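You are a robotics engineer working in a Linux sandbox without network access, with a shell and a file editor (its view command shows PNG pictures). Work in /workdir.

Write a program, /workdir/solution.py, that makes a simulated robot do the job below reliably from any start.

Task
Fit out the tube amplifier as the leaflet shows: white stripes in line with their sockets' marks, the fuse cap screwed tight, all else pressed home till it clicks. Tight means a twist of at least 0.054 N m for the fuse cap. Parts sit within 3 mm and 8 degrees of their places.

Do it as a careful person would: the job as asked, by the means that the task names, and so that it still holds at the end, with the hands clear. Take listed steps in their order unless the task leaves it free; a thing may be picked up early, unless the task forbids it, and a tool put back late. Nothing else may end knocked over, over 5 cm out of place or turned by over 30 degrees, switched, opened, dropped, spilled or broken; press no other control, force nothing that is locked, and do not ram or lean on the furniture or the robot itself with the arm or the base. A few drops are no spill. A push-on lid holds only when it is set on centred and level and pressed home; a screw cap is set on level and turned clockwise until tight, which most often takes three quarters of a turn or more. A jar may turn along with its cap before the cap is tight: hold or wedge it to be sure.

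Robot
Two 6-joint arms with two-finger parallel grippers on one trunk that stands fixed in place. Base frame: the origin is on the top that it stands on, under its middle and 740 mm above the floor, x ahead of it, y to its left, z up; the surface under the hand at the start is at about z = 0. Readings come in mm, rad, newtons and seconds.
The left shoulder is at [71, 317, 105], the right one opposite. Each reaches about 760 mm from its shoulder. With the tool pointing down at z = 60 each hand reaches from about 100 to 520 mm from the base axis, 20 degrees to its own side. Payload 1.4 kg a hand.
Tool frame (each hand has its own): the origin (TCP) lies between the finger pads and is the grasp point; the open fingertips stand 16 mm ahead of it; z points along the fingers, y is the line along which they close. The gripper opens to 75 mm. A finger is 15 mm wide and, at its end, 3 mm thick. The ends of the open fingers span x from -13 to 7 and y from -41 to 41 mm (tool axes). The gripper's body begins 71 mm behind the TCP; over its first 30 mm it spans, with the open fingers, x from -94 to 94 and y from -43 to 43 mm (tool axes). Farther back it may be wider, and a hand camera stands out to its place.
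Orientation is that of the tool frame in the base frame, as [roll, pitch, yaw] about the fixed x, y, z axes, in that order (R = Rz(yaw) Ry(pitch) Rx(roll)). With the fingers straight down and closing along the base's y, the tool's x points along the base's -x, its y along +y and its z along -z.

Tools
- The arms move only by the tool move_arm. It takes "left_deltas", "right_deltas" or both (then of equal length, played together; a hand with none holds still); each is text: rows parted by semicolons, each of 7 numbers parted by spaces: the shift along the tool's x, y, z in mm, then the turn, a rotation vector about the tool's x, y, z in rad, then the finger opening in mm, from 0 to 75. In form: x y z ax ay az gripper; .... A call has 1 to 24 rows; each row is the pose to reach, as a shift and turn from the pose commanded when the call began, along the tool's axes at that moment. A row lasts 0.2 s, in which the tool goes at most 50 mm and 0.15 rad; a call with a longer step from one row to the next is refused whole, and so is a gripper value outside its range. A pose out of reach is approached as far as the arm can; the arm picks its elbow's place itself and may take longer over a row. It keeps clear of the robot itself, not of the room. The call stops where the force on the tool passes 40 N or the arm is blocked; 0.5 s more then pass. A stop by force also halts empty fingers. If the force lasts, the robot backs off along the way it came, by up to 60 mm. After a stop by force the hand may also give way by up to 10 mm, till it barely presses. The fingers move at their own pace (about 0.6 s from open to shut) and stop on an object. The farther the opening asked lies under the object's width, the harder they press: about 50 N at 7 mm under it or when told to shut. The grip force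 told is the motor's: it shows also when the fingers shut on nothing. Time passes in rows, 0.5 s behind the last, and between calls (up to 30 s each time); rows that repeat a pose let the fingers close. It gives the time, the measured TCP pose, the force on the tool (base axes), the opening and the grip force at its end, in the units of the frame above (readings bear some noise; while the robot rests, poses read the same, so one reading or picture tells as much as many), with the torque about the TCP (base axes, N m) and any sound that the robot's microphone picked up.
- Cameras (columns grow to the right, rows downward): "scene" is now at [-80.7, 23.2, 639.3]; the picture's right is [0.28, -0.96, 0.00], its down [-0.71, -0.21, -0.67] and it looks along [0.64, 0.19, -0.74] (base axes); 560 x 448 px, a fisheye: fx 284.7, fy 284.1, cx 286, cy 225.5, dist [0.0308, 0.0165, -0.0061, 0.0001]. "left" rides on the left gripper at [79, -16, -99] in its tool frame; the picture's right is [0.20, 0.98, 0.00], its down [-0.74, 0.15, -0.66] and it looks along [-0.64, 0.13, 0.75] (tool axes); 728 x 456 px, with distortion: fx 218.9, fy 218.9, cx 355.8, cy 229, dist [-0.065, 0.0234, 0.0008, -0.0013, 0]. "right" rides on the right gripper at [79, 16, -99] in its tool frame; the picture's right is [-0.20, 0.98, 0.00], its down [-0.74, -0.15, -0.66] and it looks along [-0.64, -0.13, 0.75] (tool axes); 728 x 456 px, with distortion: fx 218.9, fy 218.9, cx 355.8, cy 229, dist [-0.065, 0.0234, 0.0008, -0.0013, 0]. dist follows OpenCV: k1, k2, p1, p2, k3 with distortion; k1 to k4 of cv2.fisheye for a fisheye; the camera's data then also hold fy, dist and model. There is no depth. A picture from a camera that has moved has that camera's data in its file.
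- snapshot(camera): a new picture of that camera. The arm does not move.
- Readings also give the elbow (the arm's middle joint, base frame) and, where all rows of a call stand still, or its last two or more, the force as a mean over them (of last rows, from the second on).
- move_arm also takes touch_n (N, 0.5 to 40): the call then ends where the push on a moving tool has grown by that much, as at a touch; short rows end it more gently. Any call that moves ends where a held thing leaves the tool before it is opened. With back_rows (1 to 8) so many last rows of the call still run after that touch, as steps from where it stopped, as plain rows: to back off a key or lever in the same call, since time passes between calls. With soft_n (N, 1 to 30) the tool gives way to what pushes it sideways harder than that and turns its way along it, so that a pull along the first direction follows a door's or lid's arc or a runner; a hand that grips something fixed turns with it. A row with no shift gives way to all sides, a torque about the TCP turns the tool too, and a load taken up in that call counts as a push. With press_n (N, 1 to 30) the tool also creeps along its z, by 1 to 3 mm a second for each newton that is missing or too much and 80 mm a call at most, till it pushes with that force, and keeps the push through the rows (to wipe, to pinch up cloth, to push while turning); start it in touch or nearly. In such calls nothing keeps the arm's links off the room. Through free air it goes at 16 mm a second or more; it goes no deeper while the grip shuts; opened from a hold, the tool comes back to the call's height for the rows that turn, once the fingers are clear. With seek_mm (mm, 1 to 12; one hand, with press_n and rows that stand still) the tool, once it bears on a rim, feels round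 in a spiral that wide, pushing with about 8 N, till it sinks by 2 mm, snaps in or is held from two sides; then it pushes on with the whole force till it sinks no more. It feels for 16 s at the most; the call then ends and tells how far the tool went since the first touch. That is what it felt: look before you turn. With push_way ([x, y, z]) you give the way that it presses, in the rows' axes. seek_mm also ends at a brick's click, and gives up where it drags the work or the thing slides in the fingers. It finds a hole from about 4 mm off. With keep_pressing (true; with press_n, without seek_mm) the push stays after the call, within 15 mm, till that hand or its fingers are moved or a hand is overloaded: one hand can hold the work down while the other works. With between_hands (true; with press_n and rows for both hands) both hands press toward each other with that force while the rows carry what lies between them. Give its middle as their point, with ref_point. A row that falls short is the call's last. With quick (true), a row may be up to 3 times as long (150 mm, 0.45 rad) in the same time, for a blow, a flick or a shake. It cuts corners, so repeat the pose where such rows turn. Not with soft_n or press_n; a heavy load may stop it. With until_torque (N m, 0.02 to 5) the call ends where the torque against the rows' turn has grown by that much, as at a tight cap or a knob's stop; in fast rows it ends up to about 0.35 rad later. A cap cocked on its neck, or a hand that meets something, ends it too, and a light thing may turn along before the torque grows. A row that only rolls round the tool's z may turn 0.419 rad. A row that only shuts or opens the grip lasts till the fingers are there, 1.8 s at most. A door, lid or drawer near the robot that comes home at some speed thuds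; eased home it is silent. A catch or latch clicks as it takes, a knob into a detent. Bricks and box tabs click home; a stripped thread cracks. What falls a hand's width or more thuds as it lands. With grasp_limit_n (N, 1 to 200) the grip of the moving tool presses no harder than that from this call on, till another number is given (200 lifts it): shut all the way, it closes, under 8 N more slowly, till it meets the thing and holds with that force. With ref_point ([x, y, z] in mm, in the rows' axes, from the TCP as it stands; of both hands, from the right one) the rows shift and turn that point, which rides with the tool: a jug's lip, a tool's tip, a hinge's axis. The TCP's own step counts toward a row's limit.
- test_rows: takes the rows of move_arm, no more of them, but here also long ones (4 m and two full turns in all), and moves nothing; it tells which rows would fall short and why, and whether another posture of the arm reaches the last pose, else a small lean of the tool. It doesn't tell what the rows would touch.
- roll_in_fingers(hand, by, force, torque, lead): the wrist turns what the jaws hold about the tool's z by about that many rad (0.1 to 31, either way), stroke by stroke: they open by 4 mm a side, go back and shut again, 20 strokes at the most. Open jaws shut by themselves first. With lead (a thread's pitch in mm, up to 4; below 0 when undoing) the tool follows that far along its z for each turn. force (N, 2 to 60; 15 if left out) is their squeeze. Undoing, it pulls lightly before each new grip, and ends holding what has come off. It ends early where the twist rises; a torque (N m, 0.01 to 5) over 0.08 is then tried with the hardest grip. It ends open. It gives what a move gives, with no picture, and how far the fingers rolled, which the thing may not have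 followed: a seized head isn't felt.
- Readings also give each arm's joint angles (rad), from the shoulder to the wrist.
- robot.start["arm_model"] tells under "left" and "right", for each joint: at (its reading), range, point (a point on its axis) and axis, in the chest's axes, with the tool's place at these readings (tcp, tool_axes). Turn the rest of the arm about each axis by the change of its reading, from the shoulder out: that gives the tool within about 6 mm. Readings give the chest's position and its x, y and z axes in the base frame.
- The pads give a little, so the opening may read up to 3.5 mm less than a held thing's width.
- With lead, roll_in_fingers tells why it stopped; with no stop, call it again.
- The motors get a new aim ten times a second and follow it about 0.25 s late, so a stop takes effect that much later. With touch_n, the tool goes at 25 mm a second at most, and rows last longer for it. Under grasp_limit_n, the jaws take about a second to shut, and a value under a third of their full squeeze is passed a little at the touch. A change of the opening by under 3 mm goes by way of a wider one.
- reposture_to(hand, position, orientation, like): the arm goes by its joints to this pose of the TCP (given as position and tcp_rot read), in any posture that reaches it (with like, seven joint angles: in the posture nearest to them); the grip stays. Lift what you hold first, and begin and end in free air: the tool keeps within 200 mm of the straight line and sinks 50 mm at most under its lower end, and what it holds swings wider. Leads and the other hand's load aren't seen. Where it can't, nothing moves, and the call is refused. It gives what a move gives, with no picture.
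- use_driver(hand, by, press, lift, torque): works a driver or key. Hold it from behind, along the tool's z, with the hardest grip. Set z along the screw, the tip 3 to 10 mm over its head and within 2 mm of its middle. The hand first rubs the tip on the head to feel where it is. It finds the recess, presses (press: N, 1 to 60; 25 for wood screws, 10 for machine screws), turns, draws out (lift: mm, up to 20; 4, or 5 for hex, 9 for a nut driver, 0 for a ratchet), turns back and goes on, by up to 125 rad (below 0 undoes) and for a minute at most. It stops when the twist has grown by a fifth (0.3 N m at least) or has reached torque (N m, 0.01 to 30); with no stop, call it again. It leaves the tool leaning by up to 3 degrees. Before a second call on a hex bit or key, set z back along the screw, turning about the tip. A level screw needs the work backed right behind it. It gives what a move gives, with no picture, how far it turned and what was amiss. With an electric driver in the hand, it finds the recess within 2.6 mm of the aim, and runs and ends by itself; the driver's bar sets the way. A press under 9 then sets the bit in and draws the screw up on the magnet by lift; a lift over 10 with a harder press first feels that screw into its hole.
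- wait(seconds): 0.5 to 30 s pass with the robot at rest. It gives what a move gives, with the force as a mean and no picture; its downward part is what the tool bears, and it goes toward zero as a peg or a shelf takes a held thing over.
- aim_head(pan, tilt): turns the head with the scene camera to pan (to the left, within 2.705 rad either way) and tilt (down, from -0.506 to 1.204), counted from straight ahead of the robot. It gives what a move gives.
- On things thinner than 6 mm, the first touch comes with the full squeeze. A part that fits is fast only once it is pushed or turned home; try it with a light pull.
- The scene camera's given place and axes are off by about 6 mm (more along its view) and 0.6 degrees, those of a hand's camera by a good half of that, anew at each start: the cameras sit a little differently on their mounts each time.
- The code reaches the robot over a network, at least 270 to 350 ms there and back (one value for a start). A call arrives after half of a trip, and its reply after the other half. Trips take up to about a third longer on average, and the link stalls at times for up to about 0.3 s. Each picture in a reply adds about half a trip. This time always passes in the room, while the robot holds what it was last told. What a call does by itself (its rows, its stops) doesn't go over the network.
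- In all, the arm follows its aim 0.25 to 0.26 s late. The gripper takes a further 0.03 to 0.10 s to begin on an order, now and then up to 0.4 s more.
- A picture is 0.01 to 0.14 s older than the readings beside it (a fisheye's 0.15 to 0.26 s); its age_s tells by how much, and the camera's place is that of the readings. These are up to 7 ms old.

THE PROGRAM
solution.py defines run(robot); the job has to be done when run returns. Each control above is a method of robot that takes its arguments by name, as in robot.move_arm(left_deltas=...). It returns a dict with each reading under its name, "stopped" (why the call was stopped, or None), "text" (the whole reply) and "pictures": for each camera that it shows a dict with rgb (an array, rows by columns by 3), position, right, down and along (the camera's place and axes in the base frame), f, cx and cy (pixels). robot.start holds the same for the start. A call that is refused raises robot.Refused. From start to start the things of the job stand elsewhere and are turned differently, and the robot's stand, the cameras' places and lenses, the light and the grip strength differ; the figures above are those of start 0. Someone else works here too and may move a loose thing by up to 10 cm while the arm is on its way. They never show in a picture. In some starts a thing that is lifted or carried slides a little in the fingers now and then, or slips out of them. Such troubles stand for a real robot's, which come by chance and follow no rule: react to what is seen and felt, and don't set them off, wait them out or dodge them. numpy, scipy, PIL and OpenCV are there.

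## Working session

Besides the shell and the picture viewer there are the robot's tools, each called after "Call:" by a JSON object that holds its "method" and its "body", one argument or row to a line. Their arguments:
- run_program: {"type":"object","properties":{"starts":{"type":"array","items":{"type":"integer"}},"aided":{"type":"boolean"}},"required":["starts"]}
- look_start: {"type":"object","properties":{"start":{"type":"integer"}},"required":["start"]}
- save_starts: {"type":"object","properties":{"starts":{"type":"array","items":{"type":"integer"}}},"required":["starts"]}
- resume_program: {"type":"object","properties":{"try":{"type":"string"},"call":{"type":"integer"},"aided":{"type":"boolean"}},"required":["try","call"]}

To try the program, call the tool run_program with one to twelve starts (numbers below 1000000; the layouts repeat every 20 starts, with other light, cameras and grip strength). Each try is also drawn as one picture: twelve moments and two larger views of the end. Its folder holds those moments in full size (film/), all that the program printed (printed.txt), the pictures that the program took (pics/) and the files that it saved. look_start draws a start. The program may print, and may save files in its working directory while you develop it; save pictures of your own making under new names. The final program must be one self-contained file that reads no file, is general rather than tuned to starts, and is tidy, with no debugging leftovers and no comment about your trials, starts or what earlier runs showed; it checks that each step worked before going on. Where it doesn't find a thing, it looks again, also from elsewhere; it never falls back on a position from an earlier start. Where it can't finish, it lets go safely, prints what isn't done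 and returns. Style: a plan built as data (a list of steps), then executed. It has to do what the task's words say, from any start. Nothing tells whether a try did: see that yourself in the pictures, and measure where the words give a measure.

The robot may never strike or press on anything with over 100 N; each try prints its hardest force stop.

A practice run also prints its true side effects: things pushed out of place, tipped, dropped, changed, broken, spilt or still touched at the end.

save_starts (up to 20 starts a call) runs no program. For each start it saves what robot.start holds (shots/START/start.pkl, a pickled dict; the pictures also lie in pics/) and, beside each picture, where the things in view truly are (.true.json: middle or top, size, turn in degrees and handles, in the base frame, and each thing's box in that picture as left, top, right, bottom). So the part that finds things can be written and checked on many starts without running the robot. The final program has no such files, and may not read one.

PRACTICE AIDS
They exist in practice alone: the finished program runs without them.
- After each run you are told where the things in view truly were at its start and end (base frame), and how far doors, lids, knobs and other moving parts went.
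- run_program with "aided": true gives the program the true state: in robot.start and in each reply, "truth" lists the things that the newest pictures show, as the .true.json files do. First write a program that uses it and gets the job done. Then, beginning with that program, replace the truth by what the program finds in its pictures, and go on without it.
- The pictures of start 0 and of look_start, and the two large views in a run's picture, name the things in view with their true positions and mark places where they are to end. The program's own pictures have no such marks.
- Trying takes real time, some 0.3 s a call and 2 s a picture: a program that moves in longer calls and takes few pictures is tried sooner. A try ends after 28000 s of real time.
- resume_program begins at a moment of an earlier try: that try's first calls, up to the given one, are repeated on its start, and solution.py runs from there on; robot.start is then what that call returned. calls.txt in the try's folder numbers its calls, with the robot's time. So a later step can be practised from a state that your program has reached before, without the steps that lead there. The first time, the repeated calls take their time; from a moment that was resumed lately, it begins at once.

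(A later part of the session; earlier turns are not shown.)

```bash
cd /workdir; wc -l src/*.py; cat dev/final.sh; cat dev/head.txt; cat src/a_geometry.py src/b_vision.py
```

```text
  197 src/a_geometry.py
  240 src/b_vision.py
  264 src/c_kit.py
  257 src/d_arm.py
  304 src/e_cell.py
  391 src/f_work.py
   24 src/g_run.py
 1677 total
#!/bin/bash
cd /workdir; cat dev/head.txt src/[a-y]_*.py > solution.py; python3 -m py_compile solution.py && awk 'length > 120 {print FILENAME": "FNR}' solution.py; wc -l solution.py; md5sum solution.py
"""Fits out the tube amplifier: sixteen parts go from two trays into the chassis, in the leaflet's order.

The chassis, the trays and the parts are found by fitting models of their edges to the cameras' pictures. As the
arms' readings are off by millimetres and degrees, each hand steers by what its own camera sees. A part counts as
fitted when it has clicked (the cap: when it is tight) and a picture then shows it in its socket.

Lengths are in mm, angles in rad. PLAN, at the end, lists the steps.
"""
import cv2
import numpy as np
from scipy.spatial.transform import Rotation

cv2.setNumThreads(1)
UP = np.array([0., 0., 1.])


# ---------------------------------------------------------------- poses (4 x 4, mm)

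def turn(vector):
    return cv2.Rodrigues(np.asarray(vector, float))[0]


def turn_vector(matrix):
    return Rotation.from_matrix(matrix[:3, :3]).as_rotvec()


def pose(place=(0, 0, 0), axes=None):
    result = np.eye(4)
    result[:3, 3] = place
    if axes is not None:
        result[:3, :3] = axes
    return result


def flat_pose(x, y, z=0., yaw=0.):
    return pose((x, y, z), turn((0, 0, yaw)))


def inverse(T):
    return pose(-T[:3, :3].T @ T[:3, 3], T[:3, :3].T)


def apply(T, points):
    return np.asarray(points, float) @ T[:3, :3].T + T[:3, 3]


def nudge(step):
    """The pose for a small step: a shift (mm) and a turn (rad)."""
    return pose(step[:3], turn(step[3:]))


def step_of(T):
    return np.r_[T[:3, 3], turn_vector(T)]


def yaw_of(T):
    return np.arctan2(T[1, 0] - T[0, 1], T[0, 0] + T[1, 1])


def tilt_of(T):
    return np.arccos(np.clip(T[2, 2], -1, 1))


def wrap(angle):
    return (angle + np.pi) % (2 * np.pi) - np.pi


def unit(v):
    return v / (np.linalg.norm(v, axis=-1, keepdims=True) + 1e-12)


def spread(mm, degrees):
    """Standard deviations of a step, from numbers or triples."""
    return np.r_[np.broadcast_to(mm, 3), np.radians(np.broadcast_to(degrees, 3))]


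# ---------------------------------------------------------------- solids

class Round:
    """A body of revolution about an upright axis.

    profile: (radius, height) from bottom to top; rings: circles that show as edges;
    ridges: circles that show as thin bright lines; clear: it hides nothing (glass).
    """

    def __init__(self, profile, rings=(), ridges=(), at=(0, 0), clear=False, sides=True):
        self.profile = np.array(profile, float)
        self.circles = [(r, z, 0) for r, z in rings] + [(r, z, 1) for r, z in ridges]
        self.at = np.array([at[0], at[1], 0.])
        self.clear, self.sides = clear, sides

    def edges(self, eye, gap):
        """Points, tangents and kinds of the edges seen from eye."""
        eye, out, last = eye - self.at, [np.zeros((0, 7))], None

        def arc(r, z, first, span, count, kind=0):
            a = first + span * (np.arange(count) + .5) / max(count, 1)
            c, s = np.cos(a), np.sin(a)
            out.append(np.c_[r * c, r * s, z + 0 * a, -s, c, 0 * a, kind + 0 * a])

        for r, z, kind in self.circles:
            arc(r, z, 0, 2 * np.pi, max(10, int(6.3 * round(r) / gap)), kind)
        far, towards = np.hypot(eye[0], eye[1]) + 1e-9, np.arctan2(eye[1], eye[0])
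        for (r0, z0), (r1, z1) in zip(self.profile, self.profile[1:] if self.sides else []):
            slope = (r1 - r0) / max(z1 - z0, .01)
            limb = np.arccos(np.clip((r0 + slope * (eye[2] - z0)) / far, -1, 1))
            count = int(round(np.hypot(r1 - r0, z1 - z0)) / gap) if 0 < limb < np.pi else 0
            t = (np.arange(count) + .5) / max(count, 1)
            for side in (-1, 1):
                r, c, s = r0 + t * (r1 - r0), np.cos(towards + side * limb), np.sin(towards + side * limb)
                way = np.tile(unit(np.array([slope * c, slope * s, 1])), (count, 1))
                out.append(np.c_[r * c, r * s, z0 + t * (z1 - z0), way, 0 * t])
                if last is not None and limb > last:
                    arc(r0, z0, towards + side * last, side * (limb - last), int(r0 * (limb - last) / gap))
            last = limb
        out = np.vstack(out)
        out[:, :3] += self.at
        return out

    def hides(self, eye, points, margin):
        """Which points lie behind this solid, made larger by margin."""
        eye, d = eye - self.at, eye - points
        p = points - self.at
        hidden = np.zeros(len(p), bool)
        dz = np.where(np.abs(d[:, 2]) < 1e-6, 1e-6, d[:, 2])
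        for (r0, z0), (r1, z1) in zip(self.profile, self.profile[1:]):
            if z1 - z0 < .5:
                continue
            k = (r1 - r0) / (z1 - z0)
            ta, tb = (z0 - margin - p[:, 2]) / dz, (z1 + margin - p[:, 2]) / dz
            lo, hi = np.maximum(np.minimum(ta, tb), 0), np.minimum(np.maximum(ta, tb), 1)
            r = r0 + margin + k * (p[:, 2] - z0)
            a = d[:, 0] ** 2 + d[:, 1] ** 2 - (k * dz) ** 2
            b = p[:, 0] * d[:, 0] + p[:, 1] * d[:, 1] - r * k * dz
            c = p[:, 0] ** 2 + p[:, 1] ** 2 - r ** 2
            for t in (lo, hi, np.clip(-b / np.where(a > 1e-9, a, 1e-9), lo, hi)):
                hidden |= (lo < hi) & (a * t * t + 2 * b * t + c < 0)
        return hidden

    def distance(self, points):
        """How far points lie outside the cylinder that holds this solid."""
        p = points - self.at
        side = np.hypot(p[..., 0], p[..., 1]) - self.profile[:, 0].max()
        ends = np.maximum(self.profile[0, 1] - p[..., 2], p[..., 2] - self.profile[-1, 1])
        return np.hypot(np.maximum(side, 0), np.maximum(ends, 0)) + np.minimum(np.maximum(side, ends), 0)


class Block:
    """An upright box; shows names the edges to use: t(op), b(ottom), u(pright)."""

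    clear = False

    def __init__(self, xs, ys, zs, shows='tu'):
        self.lo, self.hi = np.array([xs, ys, zs], float).T
        self.shows = shows

    def edges(self, eye, gap):
        out, ends = [np.zeros((0, 7))], (self.lo, self.hi)
        for axis in range(3):
            i, j = [k for k in range(3) if k != axis]
            count = int(round(self.hi[axis] - self.lo[axis]) / (1.5 * gap))
            for a in (0, 1):
                for b in (0, 1):
                    if count and ('u' if axis == 2 else 'bt'[b]) in self.shows:
                        rows = np.zeros((count, 7))
                        t = (np.arange(count) + .5) / count
                        rows[:, axis] = self.lo[axis] + t * (self.hi[axis] - self.lo[axis])
                        rows[:, i], rows[:, j], rows[:, 3 + axis] = ends[a][i], ends[b][j], 1
                        out.append(rows)
        return np.vstack(out)

    def hides(self, eye, points, margin):
        d = eye - points
        d = np.where(np.abs(d) < 1e-6, 1e-6, d)
        ta, tb = (self.lo - margin - points) / d, (self.hi + margin - points) / d
        return np.maximum(np.minimum(ta, tb).max(1), 0) < np.minimum(np.maximum(ta, tb).min(1), 1)

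    def distance(self, points):
        d = np.maximum(self.lo - points, points - self.hi)
        return np.linalg.norm(np.maximum(d, 0), axis=-1) + np.minimum(d.max(-1), 0)


def seen_edges(shown, blockers, eye, gap=2., around=()):
    """The edges of the shown (pose, solids) pairs, as rows of point, tangent and kind.

    Left out is what they themselves or the things around hide, and what lies behind or close beside a blocker.
    """
    rows = []
    for T, solids in shown:
        local_eye = apply(inverse(T), eye)
        e = np.vstack([s.edges(local_eye, gap) for s in solids])
        rows.append(np.c_[apply(T, e[:, :3]), e[:, 3:6] @ T[:3, :3].T, e[:, 6]])
    rows = np.vstack(rows)
    for pairs, margin in ((shown, -.25), (around, -.25), (blockers, 1.5)):
        for T, solids in pairs:
            back = inverse(T)
            local_eye, points = apply(back, eye), apply(back, rows[:, :3])
            hidden = np.zeros(len(rows), bool)
            for s in solids:
                if margin > 0 or not s.clear:
                    hidden |= s.hides(local_eye, points, margin)
            rows = rows[~hidden]
    return rows


# ---------------------------------------------------------------- pictures

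class Picture:
    """A picture with its lens; all points are in the camera's frame."""

    WAYS = 8

    def __init__(self, data):
        self.rgb = data['rgb']
        self.height, self.width = self.rgb.shape[:2]
        self.focal = np.array([data['f'], data.get('fy', data['f'])])
        self.centre = np.array([data['cx'], data['cy']])
        self.dist = np.array(data['dist'], float)
        self.fisheye = data['model'] == 'fisheye'
        u, _, vt = np.linalg.svd(np.array([data['right'], data['down'], data['along']]).T)
        self.told = pose(data['position'], u @ vt)
        self.smooth = cv2.GaussianBlur(self.rgb.astype(np.float32), (0, 0), .7)
        self.slopes = [cv2.Sobel(self.smooth, cv2.CV_32F, a, 1 - a) for a in (1, 0)]
        strong = np.percentile(np.linalg.norm(np.dstack(self.slopes), axis=2), 98) / 8
        self.faint = np.clip(strong / 8, 4, 7)      # the strength of an edge that is half trusted; less if blurred
        self.covered = np.zeros((self.height, self.width), np.uint8)
        self.edge_distances = None

    def project(self, points):
        xy = points[..., :2] / np.maximum(points[..., 2:], 1.)
        k, r2 = self.dist, np.minimum((xy ** 2).sum(-1, keepdims=True), 400 if self.fisheye else 6)
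        if self.fisheye:
            r = np.sqrt(r2) + 1e-9
            t = np.arctan(r)
            bent = xy * t * (1 + k[0] * t ** 2 + k[1] * t ** 4 + k[2] * t ** 6 + k[3] * t ** 8) / r
        else:
            skew = k[[3, 2]]
            bent = xy * (1 + k[0] * r2 + k[1] * r2 ** 2 + k[4] * r2 ** 3 + 2 * xy @ skew[:, None]) + r2 * skew
        return bent * self.focal + self.centre

    def rays(self, pixels):
        matrix = np.array([[self.focal[0], 0, self.centre[0]], [0, self.focal[1], self.centre[1]], [0, 0, 1]])
        pixels = np.asarray(pixels, float).reshape(-1, 1, 2)
        if self.fisheye:
            xy = cv2.fisheye.undistortPoints(pixels, matrix, self.dist)
        else:
            xy = cv2.undistortPointsIter(pixels, matrix, self.dist, None, None, (3, 40, 1e-9))
        return unit(np.c_[xy.reshape(-1, 2), np.ones(len(xy))])

    def cover(self, points, margin):
        """Marks the hull of these points as hidden."""
        t = np.linspace(0, 1, 5)[:, None, None, None]
        between = (points[:, None] * t + points[None] * (1 - t)).reshape(-1, 3)
        hull = cv2.convexHull(self.project(between).round().astype(np.int32))
        cv2.fillConvexPoly(self.covered, hull, 1)
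        cv2.polylines(self.covered, [hull], True, 1, 2 * margin + 1)

    def open_at(self, pixels, border=5):
        u, v = np.rint(pixels).astype(int).T
        inside = (u >= border) & (u < self.width - border) & (v >= border) & (v < self.height - border)
        return inside & (self.covered[v.clip(0, self.height - 1), u.clip(0, self.width - 1)] == 0)

    def colours(self, pixels):
        pixels = np.asarray(pixels, np.float32)
        grid = pixels.reshape(-1, pixels.shape[-2], 2)
        found = cv2.remap(self.smooth, grid[..., 0], grid[..., 1], cv2.INTER_CUBIC, borderMode=cv2.BORDER_REPLICATE)
        return found.reshape(pixels.shape[:-1] + (3,))

    def nearness(self, sigma):
        """For each edge direction, a map that is high near such an edge and about nought in clutter."""
        if self.edge_distances is None:
            gx, gy = self.slopes
            best = np.argmax(gx ** 2 + gy ** 2, axis=2)[..., None]
            gx, gy = (np.take_along_axis(g, best, 2)[..., 0] for g in (gx, gy))
            edge = cv2.Canny(gx.astype(np.int16), gy.astype(np.int16), 18, 36, L2gradient=True) > 0
            way = np.arctan2(gy, gx) * self.WAYS / np.pi
            self.edge_distances = []
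            for k in range(self.WAYS):
                alike = np.abs((way - k + self.WAYS / 2) % self.WAYS - self.WAYS / 2) < .9
                self.edge_distances.append(cv2.distanceTransform(np.uint8(~(edge & alike)), cv2.DIST_L2, 3))
        maps = []
        for distance in self.edge_distances:
            near = np.exp(-.5 * (distance / sigma) ** 2)
            near -= .7 * cv2.blur(near, (int(8 * sigma) + 13,) * 2)
            near[self.covered > 0] = .1
            near[[0, -1]], near[:, [0, -1]] = .1, .1
            maps.append(near)
        return np.array(maps)

    def peaks(self, pixels, normals, kinds, reach):
        """Offsets and strengths of the three best edges (or bright lines) across each point."""
        s = np.arange(-reach - 1.5, reach + 1.6, .5)
        along = normals[:, ::-1] * (1, -1)
        line = pixels[:, None] + s[None, :, None] * normals[:, None]
        colour = sum(self.colours(line + t * along[:, None]) for t in (-1, 0, 1)) / 3
        slope = np.linalg.norm(colour[:, 3:-1] - colour[:, 1:-3], axis=2)
        ridge = np.maximum((2 * colour[:, 2:-2] - colour[:, 4:] - colour[:, :-4]).sum(2), 0)
        value = np.where(kinds[:, None] > 0, ridge, slope)
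        left, mid, right = value[:, :-2], value[:, 1:-1], value[:, 2:]
        offsets = s[3:-3] + .25 * (left - right) / np.minimum(left - 2 * mid + right, -1e-6)
        strength = np.where((mid >= left) & (mid > right), mid, 0)
        order = np.argsort(-strength, axis=1)[:, :3]
        strength = np.take_along_axis(strength, order, 1)
        return np.where(strength > 0, np.take_along_axis(offsets, order, 1), 99.), strength


class Outline:
    """Edges of a model in a picture; the model's pose in the camera is view."""

    def __init__(self, picture, view, rows, masked=True):
        self.picture, self.view = picture, view
        points = apply(view, rows[:, :3])
        keep = points[:, 2] > 25
        if masked:
            keep &= picture.open_at(picture.project(points))
        self.rows = rows[keep]
        self.place(view)

    def place(self, view):
        """Works out pixels, normals, and how the pixels move with a step of the model."""
        self.view, project, p = view, self.picture.project, self.rows[:, :3]
        self.pixels = project(apply(view, p))
        slopes = np.stack([project(apply(view, p + .1 * e)) - self.pixels for e in np.eye(3)], 2) / .1
        self.normals = unit(np.einsum('nij,nj->ni', slopes, self.rows[:, 3:6]))[:, ::-1] * (1, -1)
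        self.moves = np.concatenate([slopes, np.cross(p[:, None], slopes)], 2)

    def scores(self, steps, maps, most=400):
        """How well the edges lie on the picture's after each of these steps."""
        pick = np.unique(np.linspace(0, len(self.rows) - 1, min(most, len(self.rows))).astype(int))
        ways = np.rint(np.arctan2(self.normals[pick, 1], self.normals[pick, 0]) * len(maps) / np.pi)
        at = self.pixels[pick].ravel() + steps @ self.moves[pick].reshape(-1, 6).T
        u = np.rint(at[:, 0::2]).astype(int).clip(0, maps.shape[2] - 1)
        v = np.rint(at[:, 1::2]).astype(int).clip(0, maps.shape[1] - 1)
        return maps[ways.astype(int) % len(maps), v, u].mean(1)

    def match(self, reach):
        """Finds the picture's edges near the model's; returns them as offsets along the normals."""
        offsets, strength = self.picture.peaks(self.pixels, self.normals, self.rows[:, 6], reach)
        trust = strength ** 2 / (strength ** 2 + self.picture.faint ** 2) * (strength / (strength[:, :1] + 1e-6))
        return offsets, trust


def weigh(offsets, trust, sigma):
    """Chooses each point's likeliest edge: its offset and its weight."""
    weight = trust * np.exp(-.5 * (offsets / sigma) ** 2)
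    best = np.argmax(weight, axis=1)[:, None]
    return np.take_along_axis(offsets, best, 1)[:, 0], np.take_along_axis(weight, best, 1)[:, 0]


def search(picture, view, edges_at, root, sigmas=(6., 3.5, 2.), count=2500):
    """Looks for the best pose among view @ nudge(root @ z), z standard normal."""
    rng = np.random.default_rng(0)
    outline = Outline(picture, view, edges_at(view))
    if len(outline.rows) < 12:
        return view
    z = rng.standard_normal((2 * count, root.shape[1]))
    z[0] = 0
    moves = (outline.moves @ root).reshape(-1, root.shape[1])
    shape = np.linalg.inv(np.linalg.cholesky(2 * moves.T @ moves / len(moves) + 4 * np.eye(root.shape[1])))
    for sigma in sigmas:
        maps = picture.nearness(sigma)
        for jitter in (1.2, .6, .3):
            value = outline.scores(z @ root.T, maps) - .002 * (z ** 2).sum(1)
            best = z[np.argsort(-value)[:count // 40]]
            z = np.repeat(best, 20, axis=0)
            z = np.vstack([best, z + jitter * sigma * rng.standard_normal(z.shape) @ shape])
    return view @ nudge(root @ best[0])


def flat_poses(places, z=0.):
    """A stack of level poses from rows of x, y and yaw."""
    T = np.tile(np.eye(4), (len(places), 1, 1))
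    T[:, :3, :3] = Rotation.from_rotvec(places[:, 2:] * UP).as_matrix()
    T[:, :2, 3], T[:, 2, 3] = places[:, :2], z
    return T


def sweep(picture, views, rows, maps, most=160):
    """How well a model's edges lie on the picture's, for each of many poses of the model in the camera."""
    rows = rows[np.unique(np.linspace(0, len(rows) - 1, min(most, len(rows))).astype(int))].astype(np.float32)
    scores = []
    for chunk in np.array_split(views.astype(np.float32), len(views) // 1000 + 1):
        axes = chunk[:, :3, :3].transpose(0, 2, 1)
        points = rows[:, :3] @ axes + chunk[:, None, :3, 3]
        pixels = picture.project(points)
        along = picture.project(points + rows[:, 3:6] @ axes) - pixels
        ways = np.rint(np.arctan2(along[..., 0], -along[..., 1]) * len(maps) / np.pi).astype(int) % len(maps)
        u, v = np.rint(pixels.clip(0, (picture.width - 1, picture.height - 1))).astype(int).transpose(2, 0, 1)
        scores.append(maps[ways, v, u].mean(1))
    return np.concatenate(scores)


def best_places(places, scores, count, apart):
    """The count best places (rows of x, y, ...) that lie at least apart from each other."""
    chosen, scores = [], scores.copy()
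    while len(chosen) < count and scores.max() > -1:
        chosen.append(places[np.argmax(scores)])
        scores[np.linalg.norm(places[:, :2] - chosen[-1][:2], axis=1) < apart] = -1
    return chosen


def grid(*ranges):
    """All combinations of values from (first, last, step) ranges."""
    axes = np.meshgrid(*[np.arange(a, b + step / 2, step) for a, b, step in ranges], indexing='ij')
    return np.stack(axes, -1).reshape(-1, len(ranges))


class Fit:
    """A model's pose in the camera, refined from start, with prior view @ nudge(root @ z) for z standard normal."""

    NOISE = 1.

    def __init__(self, picture, view, edges_at, root, start=None, sigmas=(2.5, 1.5, 1., .7), masked=True):
        self.view = view if start is None else start
        self.support, self.count, self.root = 0., 0, root
        z = np.linalg.lstsq(root, step_of(inverse(view) @ self.view), rcond=None)[0]
        outline = None
        for stage, sigma in enumerate(sigmas):
            if outline is None or stage == len(sigmas) - 2:
                outline = Outline(picture, self.view, edges_at(self.view), masked)
            if len(outline.rows) < 6:
                return
            outline.place(self.view)
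            offsets, trust = outline.match(2 * sigma + 1.5)
            slopes = np.einsum('ni,nij->nj', outline.normals, outline.moves) @ root / self.NOISE
            change = np.zeros(len(z))
            for _ in range(5):
                moved = slopes @ change * self.NOISE
                offset, weight = weigh(offsets - moved[:, None], trust, sigma)
                normal = slopes.T @ (slopes * weight[:, None]) + np.eye(len(z))
                change = np.linalg.solve(normal, slopes.T @ (weight * (offset + moved)) / self.NOISE - z)
            z = z + change
            self.view = self.view @ nudge(root @ change)
        self.root = root @ np.linalg.cholesky(np.linalg.inv(normal))
        self.outline, self.weight, self.offset = outline, weight, offset
        self.support, self.count, self.surprise = weight.mean(), len(weight), np.linalg.norm(z)


def carried(T, root):
    """Re-expresses steps taken in frame T as steps of the frame that T is given in."""
    R, p = T[:3, :3], T[:3, 3]
    turns = R @ root[3:]
    return np.vstack([R @ root[:3] + np.cross(p, turns.T).T, turns])
```

```bash
cd /workdir; cat src/c_kit.py src/d_arm.py
```

```text
# ---------------------------------------------------------------- the kit (x to the back, y to the left)

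def cap_of(radius, base, rise, pieces=4):
    """The profile of a rounded top."""
    return [(radius * np.cos(a), base + rise * np.sin(a)) for a in np.linspace(0, np.pi / 2, pieces + 1)[1:]]


DECK = 46.
BOARD = 8.
FUSE_HOLDER, PILOT = (-60, 110.2), (-60.2, 45)
SHAFTS = [(-60, -20), (-60, -80)]
SMALL_SOCKETS = [(-9, 115.2), (-9, 63.1), (-9, 11)]
OCTAL_SOCKETS = [(54, 30), (54, -30), (-3, -45), (-11, -108)]

CHASSIS = [
    Block((-83.7, 83.7), (-138.8, 138.8), (0, DECK), 't'),
    Block((41.3, 67.3), (73.7, 133.3), (DECK, 107.6), 'tub'), Block((31, 77), (79, 128), (DECK, 103), ''),
    Block((41.2, 67.1), (-133, -79.4), (DECK, 94.8), 'tub'), Block((31, 77), (-128, -85), (DECK, 90), ''),
    Round([(7.8, DECK), (7.8, 65.9)], [(7.8, DECK), (7.8, 65.9), (4.65, 65.9)], at=FUSE_HOLDER),
    Round([(8.75, DECK), (8.75, 55.6)], [(8.75, DECK), (8.75, 55.6), (5.6, 55.6)], at=PILOT),
    *[Round([(2.85, 49), (2.85, 61.3)], [(2.85, 61.3)], at=at) for at in SHAFTS],
    *[Round([(12.5, DECK), (12.5, 59.6)], [(12.5, DECK)], [(11.8, 59.6)], at=at) for at in SMALL_SOCKETS],
    *[Round([(16.3, DECK), (16.3, 57.1)], [(16.3, DECK), (16.3, 57.1), (5.8, 57.1)], at=at) for at in OCTAL_SOCKETS]]
LEFT_TRAY = [
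    Block((-49.6, 249.5), (-119.5, 119.5), (0, BOARD), 't'), Block((-48.1, -33.9), (-42.7, 42.7), (7.9, 8.1), 't'),
    Block((54.8, 85.2), (-85.2, 85.2), (BOARD, 16), 't'), Block((-13.1, 13.1), (-43.1, -16.9), (BOARD, 15.8), 't'),
    Block((-11.6, 11.6), (78.4, 101.6), (BOARD, 19.8), 't')]
RIGHT_TRAY = [
    Block((-64.6, 234.5), (-119.5, 119.5), (0, BOARD), 't'), Block((-63.1, -48.9), (-42.7, 42.7), (7.9, 8.1), 't'),
    Block((66.5, 103.2), (-103, 103), (BOARD, 21.8), 't'),
    *[Round([(10.4, 21), (10.4, 21.8)], [(10.4, 21.8)], at=(85, y), sides=False) for y in (85, 25, -30, -85)]]


class Kind:
    """A kind of part; its frame has the origin at its foot and, if it has one, the white stripe towards -x.

    The fingers take it at grip_at above its foot, where it is width thick, with force newtons.
    heights: those of its socket, as a Seat takes them.
    """

    def __init__(self, solids, width, grip_at, force, heights, keyed=False, most_lean=65):
        self.solids, self.width, self.grip_at, self.force = solids, width, grip_at, force
        self.heights, self.keyed, self.most_lean = heights, keyed, most_lean
        self.height = max(s.profile[-1, 1] for s in solids)
        self.radius = max(s.profile[:, 0].max() for s in solids)
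        self.slack = min(self.height - grip_at + 4, 30)       # how far it can slide in the fingers


def cylinder(radius, bottom, top, **more):
    return Round([(radius, bottom), (radius, top)], [(radius, bottom), (radius, top)], **more)


def octal(base_top, body, width, grip_at):
    solids = [Round([(4, 0), (4, 11.9)], sides=False), cylinder(BASE_RADIUS, 11.9, base_top), *body]
    return Kind(solids, width, grip_at, 30, (57.1, 57.1, 47), keyed=True)


BASE_RADIUS, STRIPE_RADIUS = 15.65, 16.35
FUSE = Kind([Round([(3.05, 0), (3.05, 31), (2.7, 31.5)], [(3.1, 0), (3.1, 5.8), (3.1, 26.2), (2.75, 31.45)])],
            6.2, 26, 12, (66, 66, 51))
FUSE_FALL = 5.      # the fingers end above the fuse's holder, so it slides down the last bit by itself
BULB = Kind([cylinder(4.3, 1, 12.4), Round([(5.45, 15), (5.45, 22.5)] + cap_of(5.45, 22.5, 5.5, 3), clear=True)],
            11, 22.5, 15, (55.6, 55.6, 46))
DOME = Kind([Round([(11.8, 0), (11.8, 9)], [(11.9, .5)]),
             Round([(11.3, 9), (11.3, 28)] + cap_of(11.3, 28, 10), [(11.35, 9)])],
            22.5, 20, 22, (74, 55.6, 46))
CAP = Kind([Round([(11.25, 0), (11.3, 22.4), (9, 24)], [(11.25, .6), (11.15, 22.4)])],
           22.5, 14, 20, (78, 66, 63), most_lean=0)
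CAP_TIGHT_AT, PITCH = 60., 1.3
KNOB = Kind([Round([(13.4, 0), (13.4, 18), (9.7, 20.3)], [(13.4, .55), (13.45, 18), (7.9, 20.25)])],
            26.5, 13, 25, (61.3, 61.3, 49))
SMALL_TUBE = Kind([Round([(6, 0), (6, 8)], sides=False),
                   Round([(5, 19), (5, 37)], [(8.5, 18.4), (8.5, 37.6)], sides=False),
                   Round([(10.3, 8), (10.3, 43)] + cap_of(10.3, 43, 9) + [(1, 55)], [(10.35, 8.55)], clear=True)],
                  20.6, 30, 22, (59.6, 55, 47))
SHIELD = Kind([Round([(14.7, 0), (14.6, 60.2)], [(14.7, .3), (14.6, 60), (4.7, 60.6)])],
              29.2, 42, 25, (102, 59.6, 46))
RECTIFIER = octal(33, [Round([(9, 45), (9, 68)], [(12.2, 44.1), (12.2, 71.7)], sides=False),
                       Round([(14.4, 34), (14.4, 77)] + cap_of(14.4, 77, 10), clear=True)], 28.6, 60)
CAPACITOR = octal(33.4, [cylinder(17.45, 33.2, 85.9)], 34.8, 62)
OUTPUT_TUBE = octal(33.5, [Round([(9.5, 49), (9.5, 80)], [(11.7, 48), (11.7, 83.4)], sides=False),
                           Round([(15, 35), (15.8, 40), (19.3, 61), (19.3, 72), (13.4, 87), (13.3, 100), (5, 108)],
                                 clear=True)], 38.6, 66)

# Each part's name, kind and socket; then its tray, and its place and turn (degrees) there.
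KIT = [
    ('bulb', BULB, PILOT, 'left', (0, -30, BOARD), 0),
    ('fuse', FUSE, FUSE_HOLDER, 'left', (0, 90, BOARD), 0),
    ('dome', DOME, PILOT, 'left', (0, -90, BOARD), 0),
    ('fuse cap', CAP, FUSE_HOLDER, 'left', (0, 30, BOARD), 0),
    ('knob 1', KNOB, SHAFTS[0], 'right', (0, 40, BOARD), 0),
    ('knob 2', KNOB, SHAFTS[1], 'right', (0, -40, BOARD), 0),
    ('small tube 1', SMALL_TUBE, SMALL_SOCKETS[2], 'left', (70, -70, 10), 0),
    ('small tube 2', SMALL_TUBE, SMALL_SOCKETS[1], 'left', (70, 0, 10), 0),
    ('small tube 3', SMALL_TUBE, SMALL_SOCKETS[0], 'left', (70, 70, 10), 0),
    ('shield 1', SHIELD, SMALL_SOCKETS[2], 'left', (140, -70, BOARD), 0),
    ('shield 2', SHIELD, SMALL_SOCKETS[1], 'left', (140, 0, BOARD), 0),
    ('shield 3', SHIELD, SMALL_SOCKETS[0], 'left', (140, 70, BOARD), 0),
    ('rectifier', RECTIFIER, OCTAL_SOCKETS[0], 'right', (85, 85, 10), 35),
    ('capacitor', CAPACITOR, OCTAL_SOCKETS[1], 'right', (85, 25, 10), -50),
    ('output tube 1', OUTPUT_TUBE, OCTAL_SOCKETS[3], 'right', (85, -85, 10), 60),
    ('output tube 2', OUTPUT_TUBE, OCTAL_SOCKETS[2], 'right', (85, -30, 10), -25)]


class Station:
    """The chassis or a tray, standing level on the table, somewhere within area (x and y ranges)."""

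    def __init__(self, name, solids, area):
        self.name, self.solids, self.area, self.pose = name, solids, area, np.eye(4)

    def height_at(self, places):
        """The height of its flats at these places (its own x and y); nought beside it."""
        blocks = [s for s in self.solids if isinstance(s, Block)]
        return np.max([((places > b.lo[:2]) & (places < b.hi[:2])).all(1) * b.hi[2] for b in blocks], 0)


class Seat:
    """A place for an upright part in a station: its foot is free above free, meets a rim at rim and ends at home."""

    def __init__(self, station, place, free, rim, home):
        self.station, self.place = station, np.array(place, float)
        self.free, self.rim, self.home, self.flat = free, rim, home, rim == home

    def in_base(self, turned=0., height=None, off=(0, 0)):
        """The part's pose on this seat's axis, or off beside it."""
        return self.station.pose @ flat_pose(*(self.place + off), self.home if height is None else height, turned)


class Part:
    """A loose part. seat: where it stands (None in the hand), at first its store and at last its socket."""

    def __init__(self, name, kind, socket, store, yaw=0.):
        self.name, self.kind, self.socket, self.store = name, kind, socket, store
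        self.fitted = self.astray = self.stripe_seen = False
        self.hand, self.grip, self.shunned = None, None, []     # the arm and grip chosen last, and those that failed
        self.settle(store, np.radians(yaw))

    def settle(self, seat, turned=0., height=None):
        """Notes that it stands in this seat; its pose is kept in the frame of the seat's station."""
        self.seat, self.pose = seat, inverse(seat.station.pose) @ seat.in_base(turned, height)

    @property
    def station(self):
        return self.seat and self.seat.station

    def in_base(self):
        return self.station.pose @ self.pose


class Bench:
    """What stands on the table. The parts begin in their trays' holders; pictures confirm or correct that."""

    def __init__(self):
        self.chassis = Station('chassis', CHASSIS, ((160, 500), (-60, 340)))
        left = Station('left tray', LEFT_TRAY, ((90, 400), (280, 640)))
        right = Station('right tray', RIGHT_TRAY, ((90, 400), (-440, -60)))
        self.stations, self.parts = [self.chassis, left, right], {}
        for name, kind, socket, tray, (x, y, z), yaw in KIT:
            tray = left if tray == 'left' else right
            rim = tray.height_at(np.array([(x, y)]))[0]
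            seats = Seat(self.chassis, socket, *kind.heights), Seat(tray, (x, y), rim, rim, z)
            self.parts[name] = Part(name, kind, *seats, yaw)

    def parts_at(self, station, but=()):
        return [(p.pose, p.kind.solids) for p in self.parts.values() if p.station is station and p not in but]

    def ground(self, places):
        """The height of the table, or of the flat of a station, at these places."""
        points = np.c_[places, np.zeros(len(places))]
        return np.max([s.height_at(apply(inverse(s.pose), points)[:, :2]) for s in self.stations], 0)

    def spot(self, place):
        """A seat on whatever lies at this place (x and y in the base frame), as one of the nearest station."""
        point = np.r_[place, self.ground([place])]
        station = min(self.stations, key=lambda s: s.solids[0].distance(apply(inverse(s.pose), point)))
        return Seat(station, apply(inverse(station.pose), point)[:2], *[point[2]] * 3)

    def obstacles(self, but=()):
        found = [(s.pose, s.solids) for s in self.stations]
        return found + [(p.in_base(), p.kind.solids) for p in self.parts.values() if p.station and p not in but]


# ---------------------------------------------------------------- the gripper (tool frame)

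# One finger's corners and the edges that its own camera sees; y counts from its inner face.
FINGER = np.array([(6.5, 0, 17), (-7, 0, 16), (6.5, 2.5, 17), (-7, 2.5, 16), (6.6, 7.5, -12), (-30, 7.5, -12),
                   (7, 1, -52), (7, 25, -52), (-64, 25, -52), (7, 25, -70), (7, 1, -70), (-80, 2, -70), (-80, 25, -70)])
FINGER_EDGES = [((6.54, 2.82, 14.4), (6.61, 7.23, -10.35)), ((6.62, 8.13, -13.35), (6.79, 21.35, -45.34)),
                ((-8.23, -.08, 12.24), (-39.95, 1.5, -23.57)), ((3.5, .16, 16.09), (-5.44, -.12, 14.34))]
PAD = np.array([-.5, 0, 8.])      # the middle of the grip
PALM = np.array([(x, y, z) for x in (8, -94) for y in (-48, 48) for z in (-66, -100)], float)


def fingers(opening):
    return [(FINGER + (0, opening / 2, 0)) * (1, side, 1) for side in (1, -1)]


def finger_edges(opening):
    rows = []
    for side in (1, -1):
        for ends in FINGER_EDGES:
            a, b = (np.array(ends) + (0, opening / 2, 0)) * (1, side, 1)
            t = np.linspace(0, 1, int(np.linalg.norm(b - a) / 1.2))[:, None]
            rows.append(np.c_[a + t * (b - a), 0 * t + unit(b - a), 0 * t])
    return np.vstack(rows)


def hand_balls(opening, camera):
    """Balls (centre, radius) that fill the fingers, the palm, the wrist and the camera."""
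    finger = []
    for z in np.arange(14, -66, -6.):
        back, thick = np.interp(-z, (-16, 70), (-7, -80)), np.interp(-z, (-17, 12, 52), (2.5, 7.5, 25))
        r = max(thick / 2, 2.)
        count = max(2, int((6.5 - back) / (2 * r + 3)) + 1)
        finger += [(x, opening / 2 + r, z, r) for x in np.linspace(6.5 - r, back + r, count)]
        finger += [(x, opening / 2 + y, z, 2) for x in (4.5, back - 1) for y in (2, 2 * r - 1) if r > 3]
    body = [(x, y, -84, 18) for x in (-9, -32, -55, -78) for y in (-32, -11, 11, 32)]
    body += [(x, y, -71, 4) for x, y in grid((-92, 6, 14), (-45, 45, 15)) if x in (-92, 6) or abs(y) == 45]
    wrist = [(-44, 0, -125, 36), (-44, 0, -165, 40), (-90, 0, -165, 36)]
    stalk = [(*(camera * (1 - t) + t * np.array([-20, 0, -120])), 9) for t in np.linspace(.2, .9, 5)]
    finger = np.array(finger)
    return np.vstack([finger, finger * (1, -1, 1, 1), body, wrist, stalk, (*camera, 21)])


def stripe_angle(picture, view):
    """By how much to turn an octal base from view for its white stripe to lie as seen; None if that doesn't show.

    The nearer the stripe is to the base's outline, the less it tells, and the less of the difference is taken.
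    """
    eye, aside = inverse(view)[:3, 3], np.radians(np.arange(-76, 76.1, .5))
    angles = np.arctan2(eye[1], eye[0]) + aside
    points = np.stack(np.broadcast_arrays(STRIPE_RADIUS * np.cos(angles), STRIPE_RADIUS * np.sin(angles),
                                          np.arange(14, 30.)[:, None]), 2)
    white = np.percentile(picture.colours(picture.project(apply(view, points))).min(2), 30, axis=0)
    smooth = np.convolve(white, np.ones(21) / 21, 'same')
    rise = smooth - np.maximum(np.roll(smooth, 26), np.roll(smooth, -26))
    k = 26 + np.argmax(rise[26:-26])
    if rise[k] < 20 or abs(aside[k]) > np.radians(60):
        return None
    near = slice(k - 22, k + 23)
    weight = np.clip((white[near] - smooth[k]) / rise[k] + .7, 0, .4)
    return wrap(weight @ angles[near] / weight.sum() - np.pi) * np.cos(aside[k]) ** 2


def part_balls(kind):
    """Balls that fill a carried part, and some room below it in case it slides."""
    r = kind.radius
    heights = np.linspace(.6 * r - kind.slack / 2, kind.height - .6 * r, int(kind.height / r) + 2)
    return np.array([(0, 0, z, r) for z in heights])


def clearance(tools, balls, obstacles):
    """For each tool pose, the least gap between the balls and the table or an obstacle."""
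    points = (balls[:, :3] @ tools[:, :3, :3].transpose(0, 2, 1) + tools[:, None, :3, 3]).reshape(-1, 3)
    radii = np.tile(balls[:, 3], len(tools))
    gaps = points[:, 2] - radii
    for T, solids in obstacles:
        local = apply(inverse(T), points)
        near = np.flatnonzero(solids[0].distance(local) < 140)
        for s in solids:
            gaps[near] = np.minimum(gaps[near], s.distance(local[near]) - radii[near])
    return gaps.reshape(len(tools), -1).min(1)


# ---------------------------------------------------------------- the arms

JOINTS = [0, 1, 3, 4, 5, 6]                              # the six of the seven readings that move
FRICTION = np.array([3., 7., 4., 4., 5., 4.5]) / 1000    # rad by which a moving joint trails its aim
EASE = .2                                                # rad by which a hand in free air may lean to reach
STIFFNESS = np.array([80., 80., 80., 10., 10., 10.])     # N m per rad between a joint and its aim


def leaning(place, heading, lean):
    """A tool pose: the fingers point down and, by lean, towards heading; they close level."""
    return pose(place, turn((0, 0, heading)) @ turn((0, -lean, 0)) @ np.diag([-1., 1., -1.]))


def heading_of(tools):
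    return np.arctan2(-tools[..., 0, 1], tools[..., 1, 1])


def between(a, b, count):
    """count poses from a (left out) to b, on a straight line."""
    way = turn_vector(a[:3, :3].T @ b[:3, :3])
    return [pose(a[:3, 3] + t * (b[:3, 3] - a[:3, 3]), a[:3, :3] @ turn(t * way))
            for t in np.arange(1, count + 1) / count]


class Kinematics:
    """An arm's geometry; joint angles and poses come in stacks."""

    def __init__(self, model, chest):
        self.at, self.limits = np.array(model['at'])[JOINTS], np.array(model['range'])[JOINTS]
        self.points, self.axes = np.array(model['point'])[JOINTS] + chest, unit(np.array(model['axis'])[JOINTS])
        u, _, vt = np.linalg.svd(np.array(model['tool_axes']).T)
        self.tool = pose(np.array(model['tcp']) + chest, u @ vt)
        self.base = self.points[0]

    def forward(self, q):
        """Tool poses and Jacobians (base frame)."""
        q = np.atleast_2d(q)
        T = np.tile(np.eye(4), (len(q), 1, 1))
        axes, points = [], []
        for axis, point, angle in zip(self.axes, self.points, (q - self.at).T):
            axes.append(T[:, :3, :3] @ axis)
            points.append(T[:, :3, :3] @ point + T[:, :3, 3])
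            link = np.tile(np.eye(4), (len(q), 1, 1))
            link[:, :3, :3] = Rotation.from_rotvec(angle[:, None] * axis).as_matrix()
            link[:, :3, 3] = point - link[:, :3, :3] @ point
            T = T @ link
        T = T @ self.tool
        axes, points = np.stack(axes, 1), np.stack(points, 1)
        return T, np.concatenate([np.cross(axes, T[:, None, :3, 3] - points), axes], 2).transpose(0, 2, 1)

    def bearing(self, place):
        return np.arctan2(place[..., 1] - self.base[1], place[..., 0] - self.base[0])

    def solve(self, tools, near=None):
        """Joint angles for these poses, and whether they reach them."""
        tools = np.array(tools).reshape(-1, 4, 4)
        q = np.tile([0, .3, 1.5, .9, 1.57, 0] if near is None else near, (len(tools), 1))
        if near is None:
            q[:, 0] = self.bearing(tools[:, :3, 3]) * self.axes[0, 2]
        for _ in range(25):
            T, J = self.forward(q)
            twist = Rotation.from_matrix(tools[:, :3, :3] @ T[:, :3, :3].transpose(0, 2, 1)).as_rotvec()
            miss = np.c_[tools[:, :3, 3] - T[:, :3, 3], 200 * twist]
            if np.abs(miss).max() < .005:
                break
            J[:, 3:] *= 200
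            Jt = J.transpose(0, 2, 1)
            step = np.linalg.solve(Jt @ J + 30 * np.eye(6), Jt @ miss[..., None])[..., 0]
            q = q + step / np.maximum(1, np.abs(step).max(1, keepdims=True) / .5)
        return q, np.abs(miss).max(1) < .5

    def room(self, q):
        """How far the joints stay from their ends, and the elbow from being straight."""
        return (np.minimum(q - self.limits[:, 0], self.limits[:, 1] - q) - (0, 0, .25, 0, 0, 0)).min(1)


class Trouble(Exception):
    """A step did not work."""


class Lost(Trouble):
    """A station is not where it was."""

    def __init__(self, station):
        super().__init__(f'the {station.name} is not where it was')
        self.station = station


class Arm:
    """One arm. Its true pose is that of the joints' readings plus their offsets, with a local correction."""

    def __init__(self, robot, name):
        self.robot, self.name = robot, name
        self.kin = Kinematics(robot.start['arm_model'][name], np.array(robot.start['chest position']))
        self.offsets, self.local, self.sag = np.zeros(6), np.eye(4), np.zeros(6)
        self.held, self.snaps, self.travelled, self.stopped = None, 0, True, False
        self.taken = self.hold = np.eye(4)      # the held part's pose in the tool: as gripped, and as last seen
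        self.note(robot.start)
        self.aim, self.opening = self.joints.copy(), min(self.width, 75.)
        self.mount = inverse(self.read) @ Picture(robot.start['pictures'][name]).told
        self.mount_known = False

    def note(self, reply):
        axes = Rotation.from_euler('xyz', reply[self.name + '_tcp_rot']).as_matrix()
        self.read = pose(reply[self.name + '_position'], axes)
        self.joints = self.kin.solve(self.read, np.array(reply[self.name + '_joint angles'])[JOINTS])[0][0]
        self.width, self.twist = reply[self.name + '_grip_width'], reply[self.name + '_torque'][2]
        self.snaps += any(line.startswith('heard') and ('snap' in line or 'click' in line)
                          for line in reply.get('text', '').splitlines())

    def modelled(self):
        """The tool's pose by the joint offsets alone."""
        return self.kin.forward(self.joints + self.offsets)[0][0]

    @property
    def tool(self):
        return self.modelled() @ self.local

    def joints_for(self, tools):
        """The joint readings at which the tool truly has these poses, and the room left to the joints' ends."""
        q, reached = self.kin.solve(np.array(tools).reshape(-1, 4, 4) @ inverse(self.local))
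        return q - self.offsets, np.where(reached, self.kin.room(q - self.offsets), -1.)

    def outward(self, tools, lean):
        """These poses with the fingers leaning further away from the arm's base."""
        bearing, result = self.kin.bearing(tools[..., :3, 3]), tools.copy()
        axis = np.stack([np.sin(bearing), -np.cos(bearing), 0 * bearing], -1)
        result[..., :3, :3] = Rotation.from_rotvec(lean * axis).as_matrix() @ tools[..., :3, :3]
        return result

    def eased(self, tool, most=EASE):
        """A pose in free air, leaning outward as far as the wrist needs to reach it."""
        tries = [self.outward(tool, lean) for lean in np.arange(0, most + .01, .04)]
        room = self.joints_for(tries)[1]
        return tries[np.argmax(np.minimum(room, .08))]

    def play(self, aims, opening=None, **options):
        """Sends the joints through these aims, a row each, or more rows where one would be too long."""
        self.opening = self.opening if opening is None else min(opening, 75.)
        aims = np.array([self.aim, *aims])
        poses, rows = self.kin.forward(aims)[0], []
        for a, b, start, end in zip(aims, aims[1:], poses, poses[1:]):
            way = step_of(inverse(start) @ end)
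            count = int(max(np.linalg.norm(way[:3]) / 38, np.linalg.norm(way[3:]) / .125)) + 1
            rows += list(np.linspace(a, b, count + 1)[1:])
        for first in range(0, len(rows), 24):
            chunk = rows[first:first + 24]
            start, *poses = self.kin.forward([self.aim, *chunk])[0]
            text = '; '.join('%.3f %.3f %.3f %.5f %.5f %.5f %.2f' % (*step_of(inverse(start) @ T), self.opening)
                             for T in poses)
            try:
                reply = self.robot.move_arm(**{self.name + '_deltas': text}, **options)
            except self.robot.Refused as refusal:
                raise Trouble(f'a move of the {self.name} hand was refused: {refusal}')
            self.note(reply)
            stop = reply['stopped'] or next((key for key in reply if 'out of reach' in key), None)
            self.aim = self.joints.copy() if stop else chunk[-1]
            if stop:
                self.stopped = True
                raise Trouble(stop)
            if self.held and not self.grips(self.held.kind):
                raise Trouble(f'the {self.held.name} left the fingers')

    def reset_aim(self):
        """After a stop the robot's own aim is not known: sets it to where the hand is, which must be free air."""
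        angles, self.aim, self.sag = np.zeros(7), self.joints.copy(), np.zeros(6)
        angles[JOINTS], orientation = self.joints, Rotation.from_matrix(self.read[:3, :3]).as_euler('xyz')
        try:
            self.note(self.robot.reposture_to(hand=self.name, position=self.read[:3, 3].tolist(),
                                              orientation=orientation.tolist(), like=angles.tolist()))
            self.stopped = False
        except self.robot.Refused as refusal:
            print(f"the {self.name} hand's aim could not be set: {refusal}")

    def line(self, goal, pace, start=None):
        """Joint angles along a straight line to a true pose, pace mm apart at most."""
        start = self.tool if start is None else start
        way = step_of(inverse(start) @ goal)
        count = int(max(np.linalg.norm(way[:3]) / pace, np.linalg.norm(way[3:]) / .1)) + 1
        q, room = self.joints_for(between(start, goal, count))
        if room.min() < 0:
            raise Trouble(f"a place is out of the {self.name} hand's reach")
        return q

    def glide(self, goal, pace=6.):
        """Goes straight to a true pose; joints that move are led by their friction."""
        path = self.line(goal, pace)
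        change = path[-1] - self.joints
        lead = np.where(np.abs(change) > .003, np.sign(change) * FRICTION + self.sag, self.aim - self.joints)
        self.play(np.vstack([path, path[-1], path[-1]]) + lead)

    def miss(self, goal):
        """How far the tool is from a pose: sideways and in height."""
        miss = (goal - self.tool)[:3, 3]
        return np.hypot(*miss[:2]), abs(miss[2])

    def approach(self, goal, along=-UP, within=.7, tries=3):
        """Comes to a true pose along a direction.

        Each joint first backs off, then runs one way only: so its friction is known, and it can go straight on.
        """
        q, beyond = self.joints_for([goal, pose(4 * along) @ goal])[0]
        way = np.where(beyond > q, 1., -1.)
        back = way * (2 * FRICTION + .006)
        for _ in range(tries):
            top = self.eased(pose(-max((goal - self.tool)[:3, 3] @ along, 0) * along) @ goal)
            across, lead = self.line(top, 8.), way * FRICTION + self.sag
            turning = across[-1] - np.outer([1, 1, .6, .3, .1], back)
            self.play(np.vstack([across - back, turning, self.line(goal, 6., top), q, q]) + lead)
            self.sag = np.clip(self.sag + .6 * (self.aim - self.joints - lead), -.016, .016)
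            sideways, height = self.miss(goal)
            if sideways < within and height < 1 + within:
                break

    def pushing(self, force, point):
        """By how much the aims must lead the joints for the tool to push with just this force at this point."""
        J, lever = self.kin.forward(self.joints + self.offsets)[1][0], point - self.tool[:3, 3]
        return J.T @ np.r_[force, np.cross(lever, force)] / 1000 / STIFFNESS

    def relax(self):
        """Takes the load off the joints."""
        self.play(np.linspace(self.aim, self.joints + self.sag, 5)[1:])

    def shut(self, force):
        self.play([self.joints + self.sag] * 6, 0., grasp_limit_n=force)

    def open(self, opening):
        self.held = None
        self.play([self.aim] * 3, opening)

    def grips(self, kind):
        """Whether the shut fingers have something as thick as this kind between them."""
        return kind.width - 4 < self.width < kind.width + 2.5

    def picture(self):
        picture = Picture(self.robot.snapshot(camera=self.name)['pictures'][self.name])
        if not self.mount_known and self.width > 60:
            self.find_mount(picture)
        for points in fingers(self.width) + [PALM]:
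            picture.cover(apply(inverse(self.mount), points), 2)
        return picture

    def find_mount(self, picture):
        """Finds where the camera sits on the gripper, from the open fingers' edges."""
        view, root, edges = inverse(self.mount), np.diag(spread(4., .25)), finger_edges(self.width)
        fit = Fit(picture, view, lambda _: edges, root, search(picture, view, lambda _: edges, root, (4., 2.5, 1.5)))
        if fit.support > .6:
            self.mount, self.mount_known = inverse(fit.view), True

    def balls(self, opening):
        """Balls that fill the hand and what it holds."""
        if not self.held:
            return hand_balls(opening, self.mount[:3, 3])
        load = part_balls(self.held.kind)
        return np.vstack([hand_balls(self.width, self.mount[:3, 3]), np.c_[apply(self.hold, load[:, :3]), load[:, 3]]])
```

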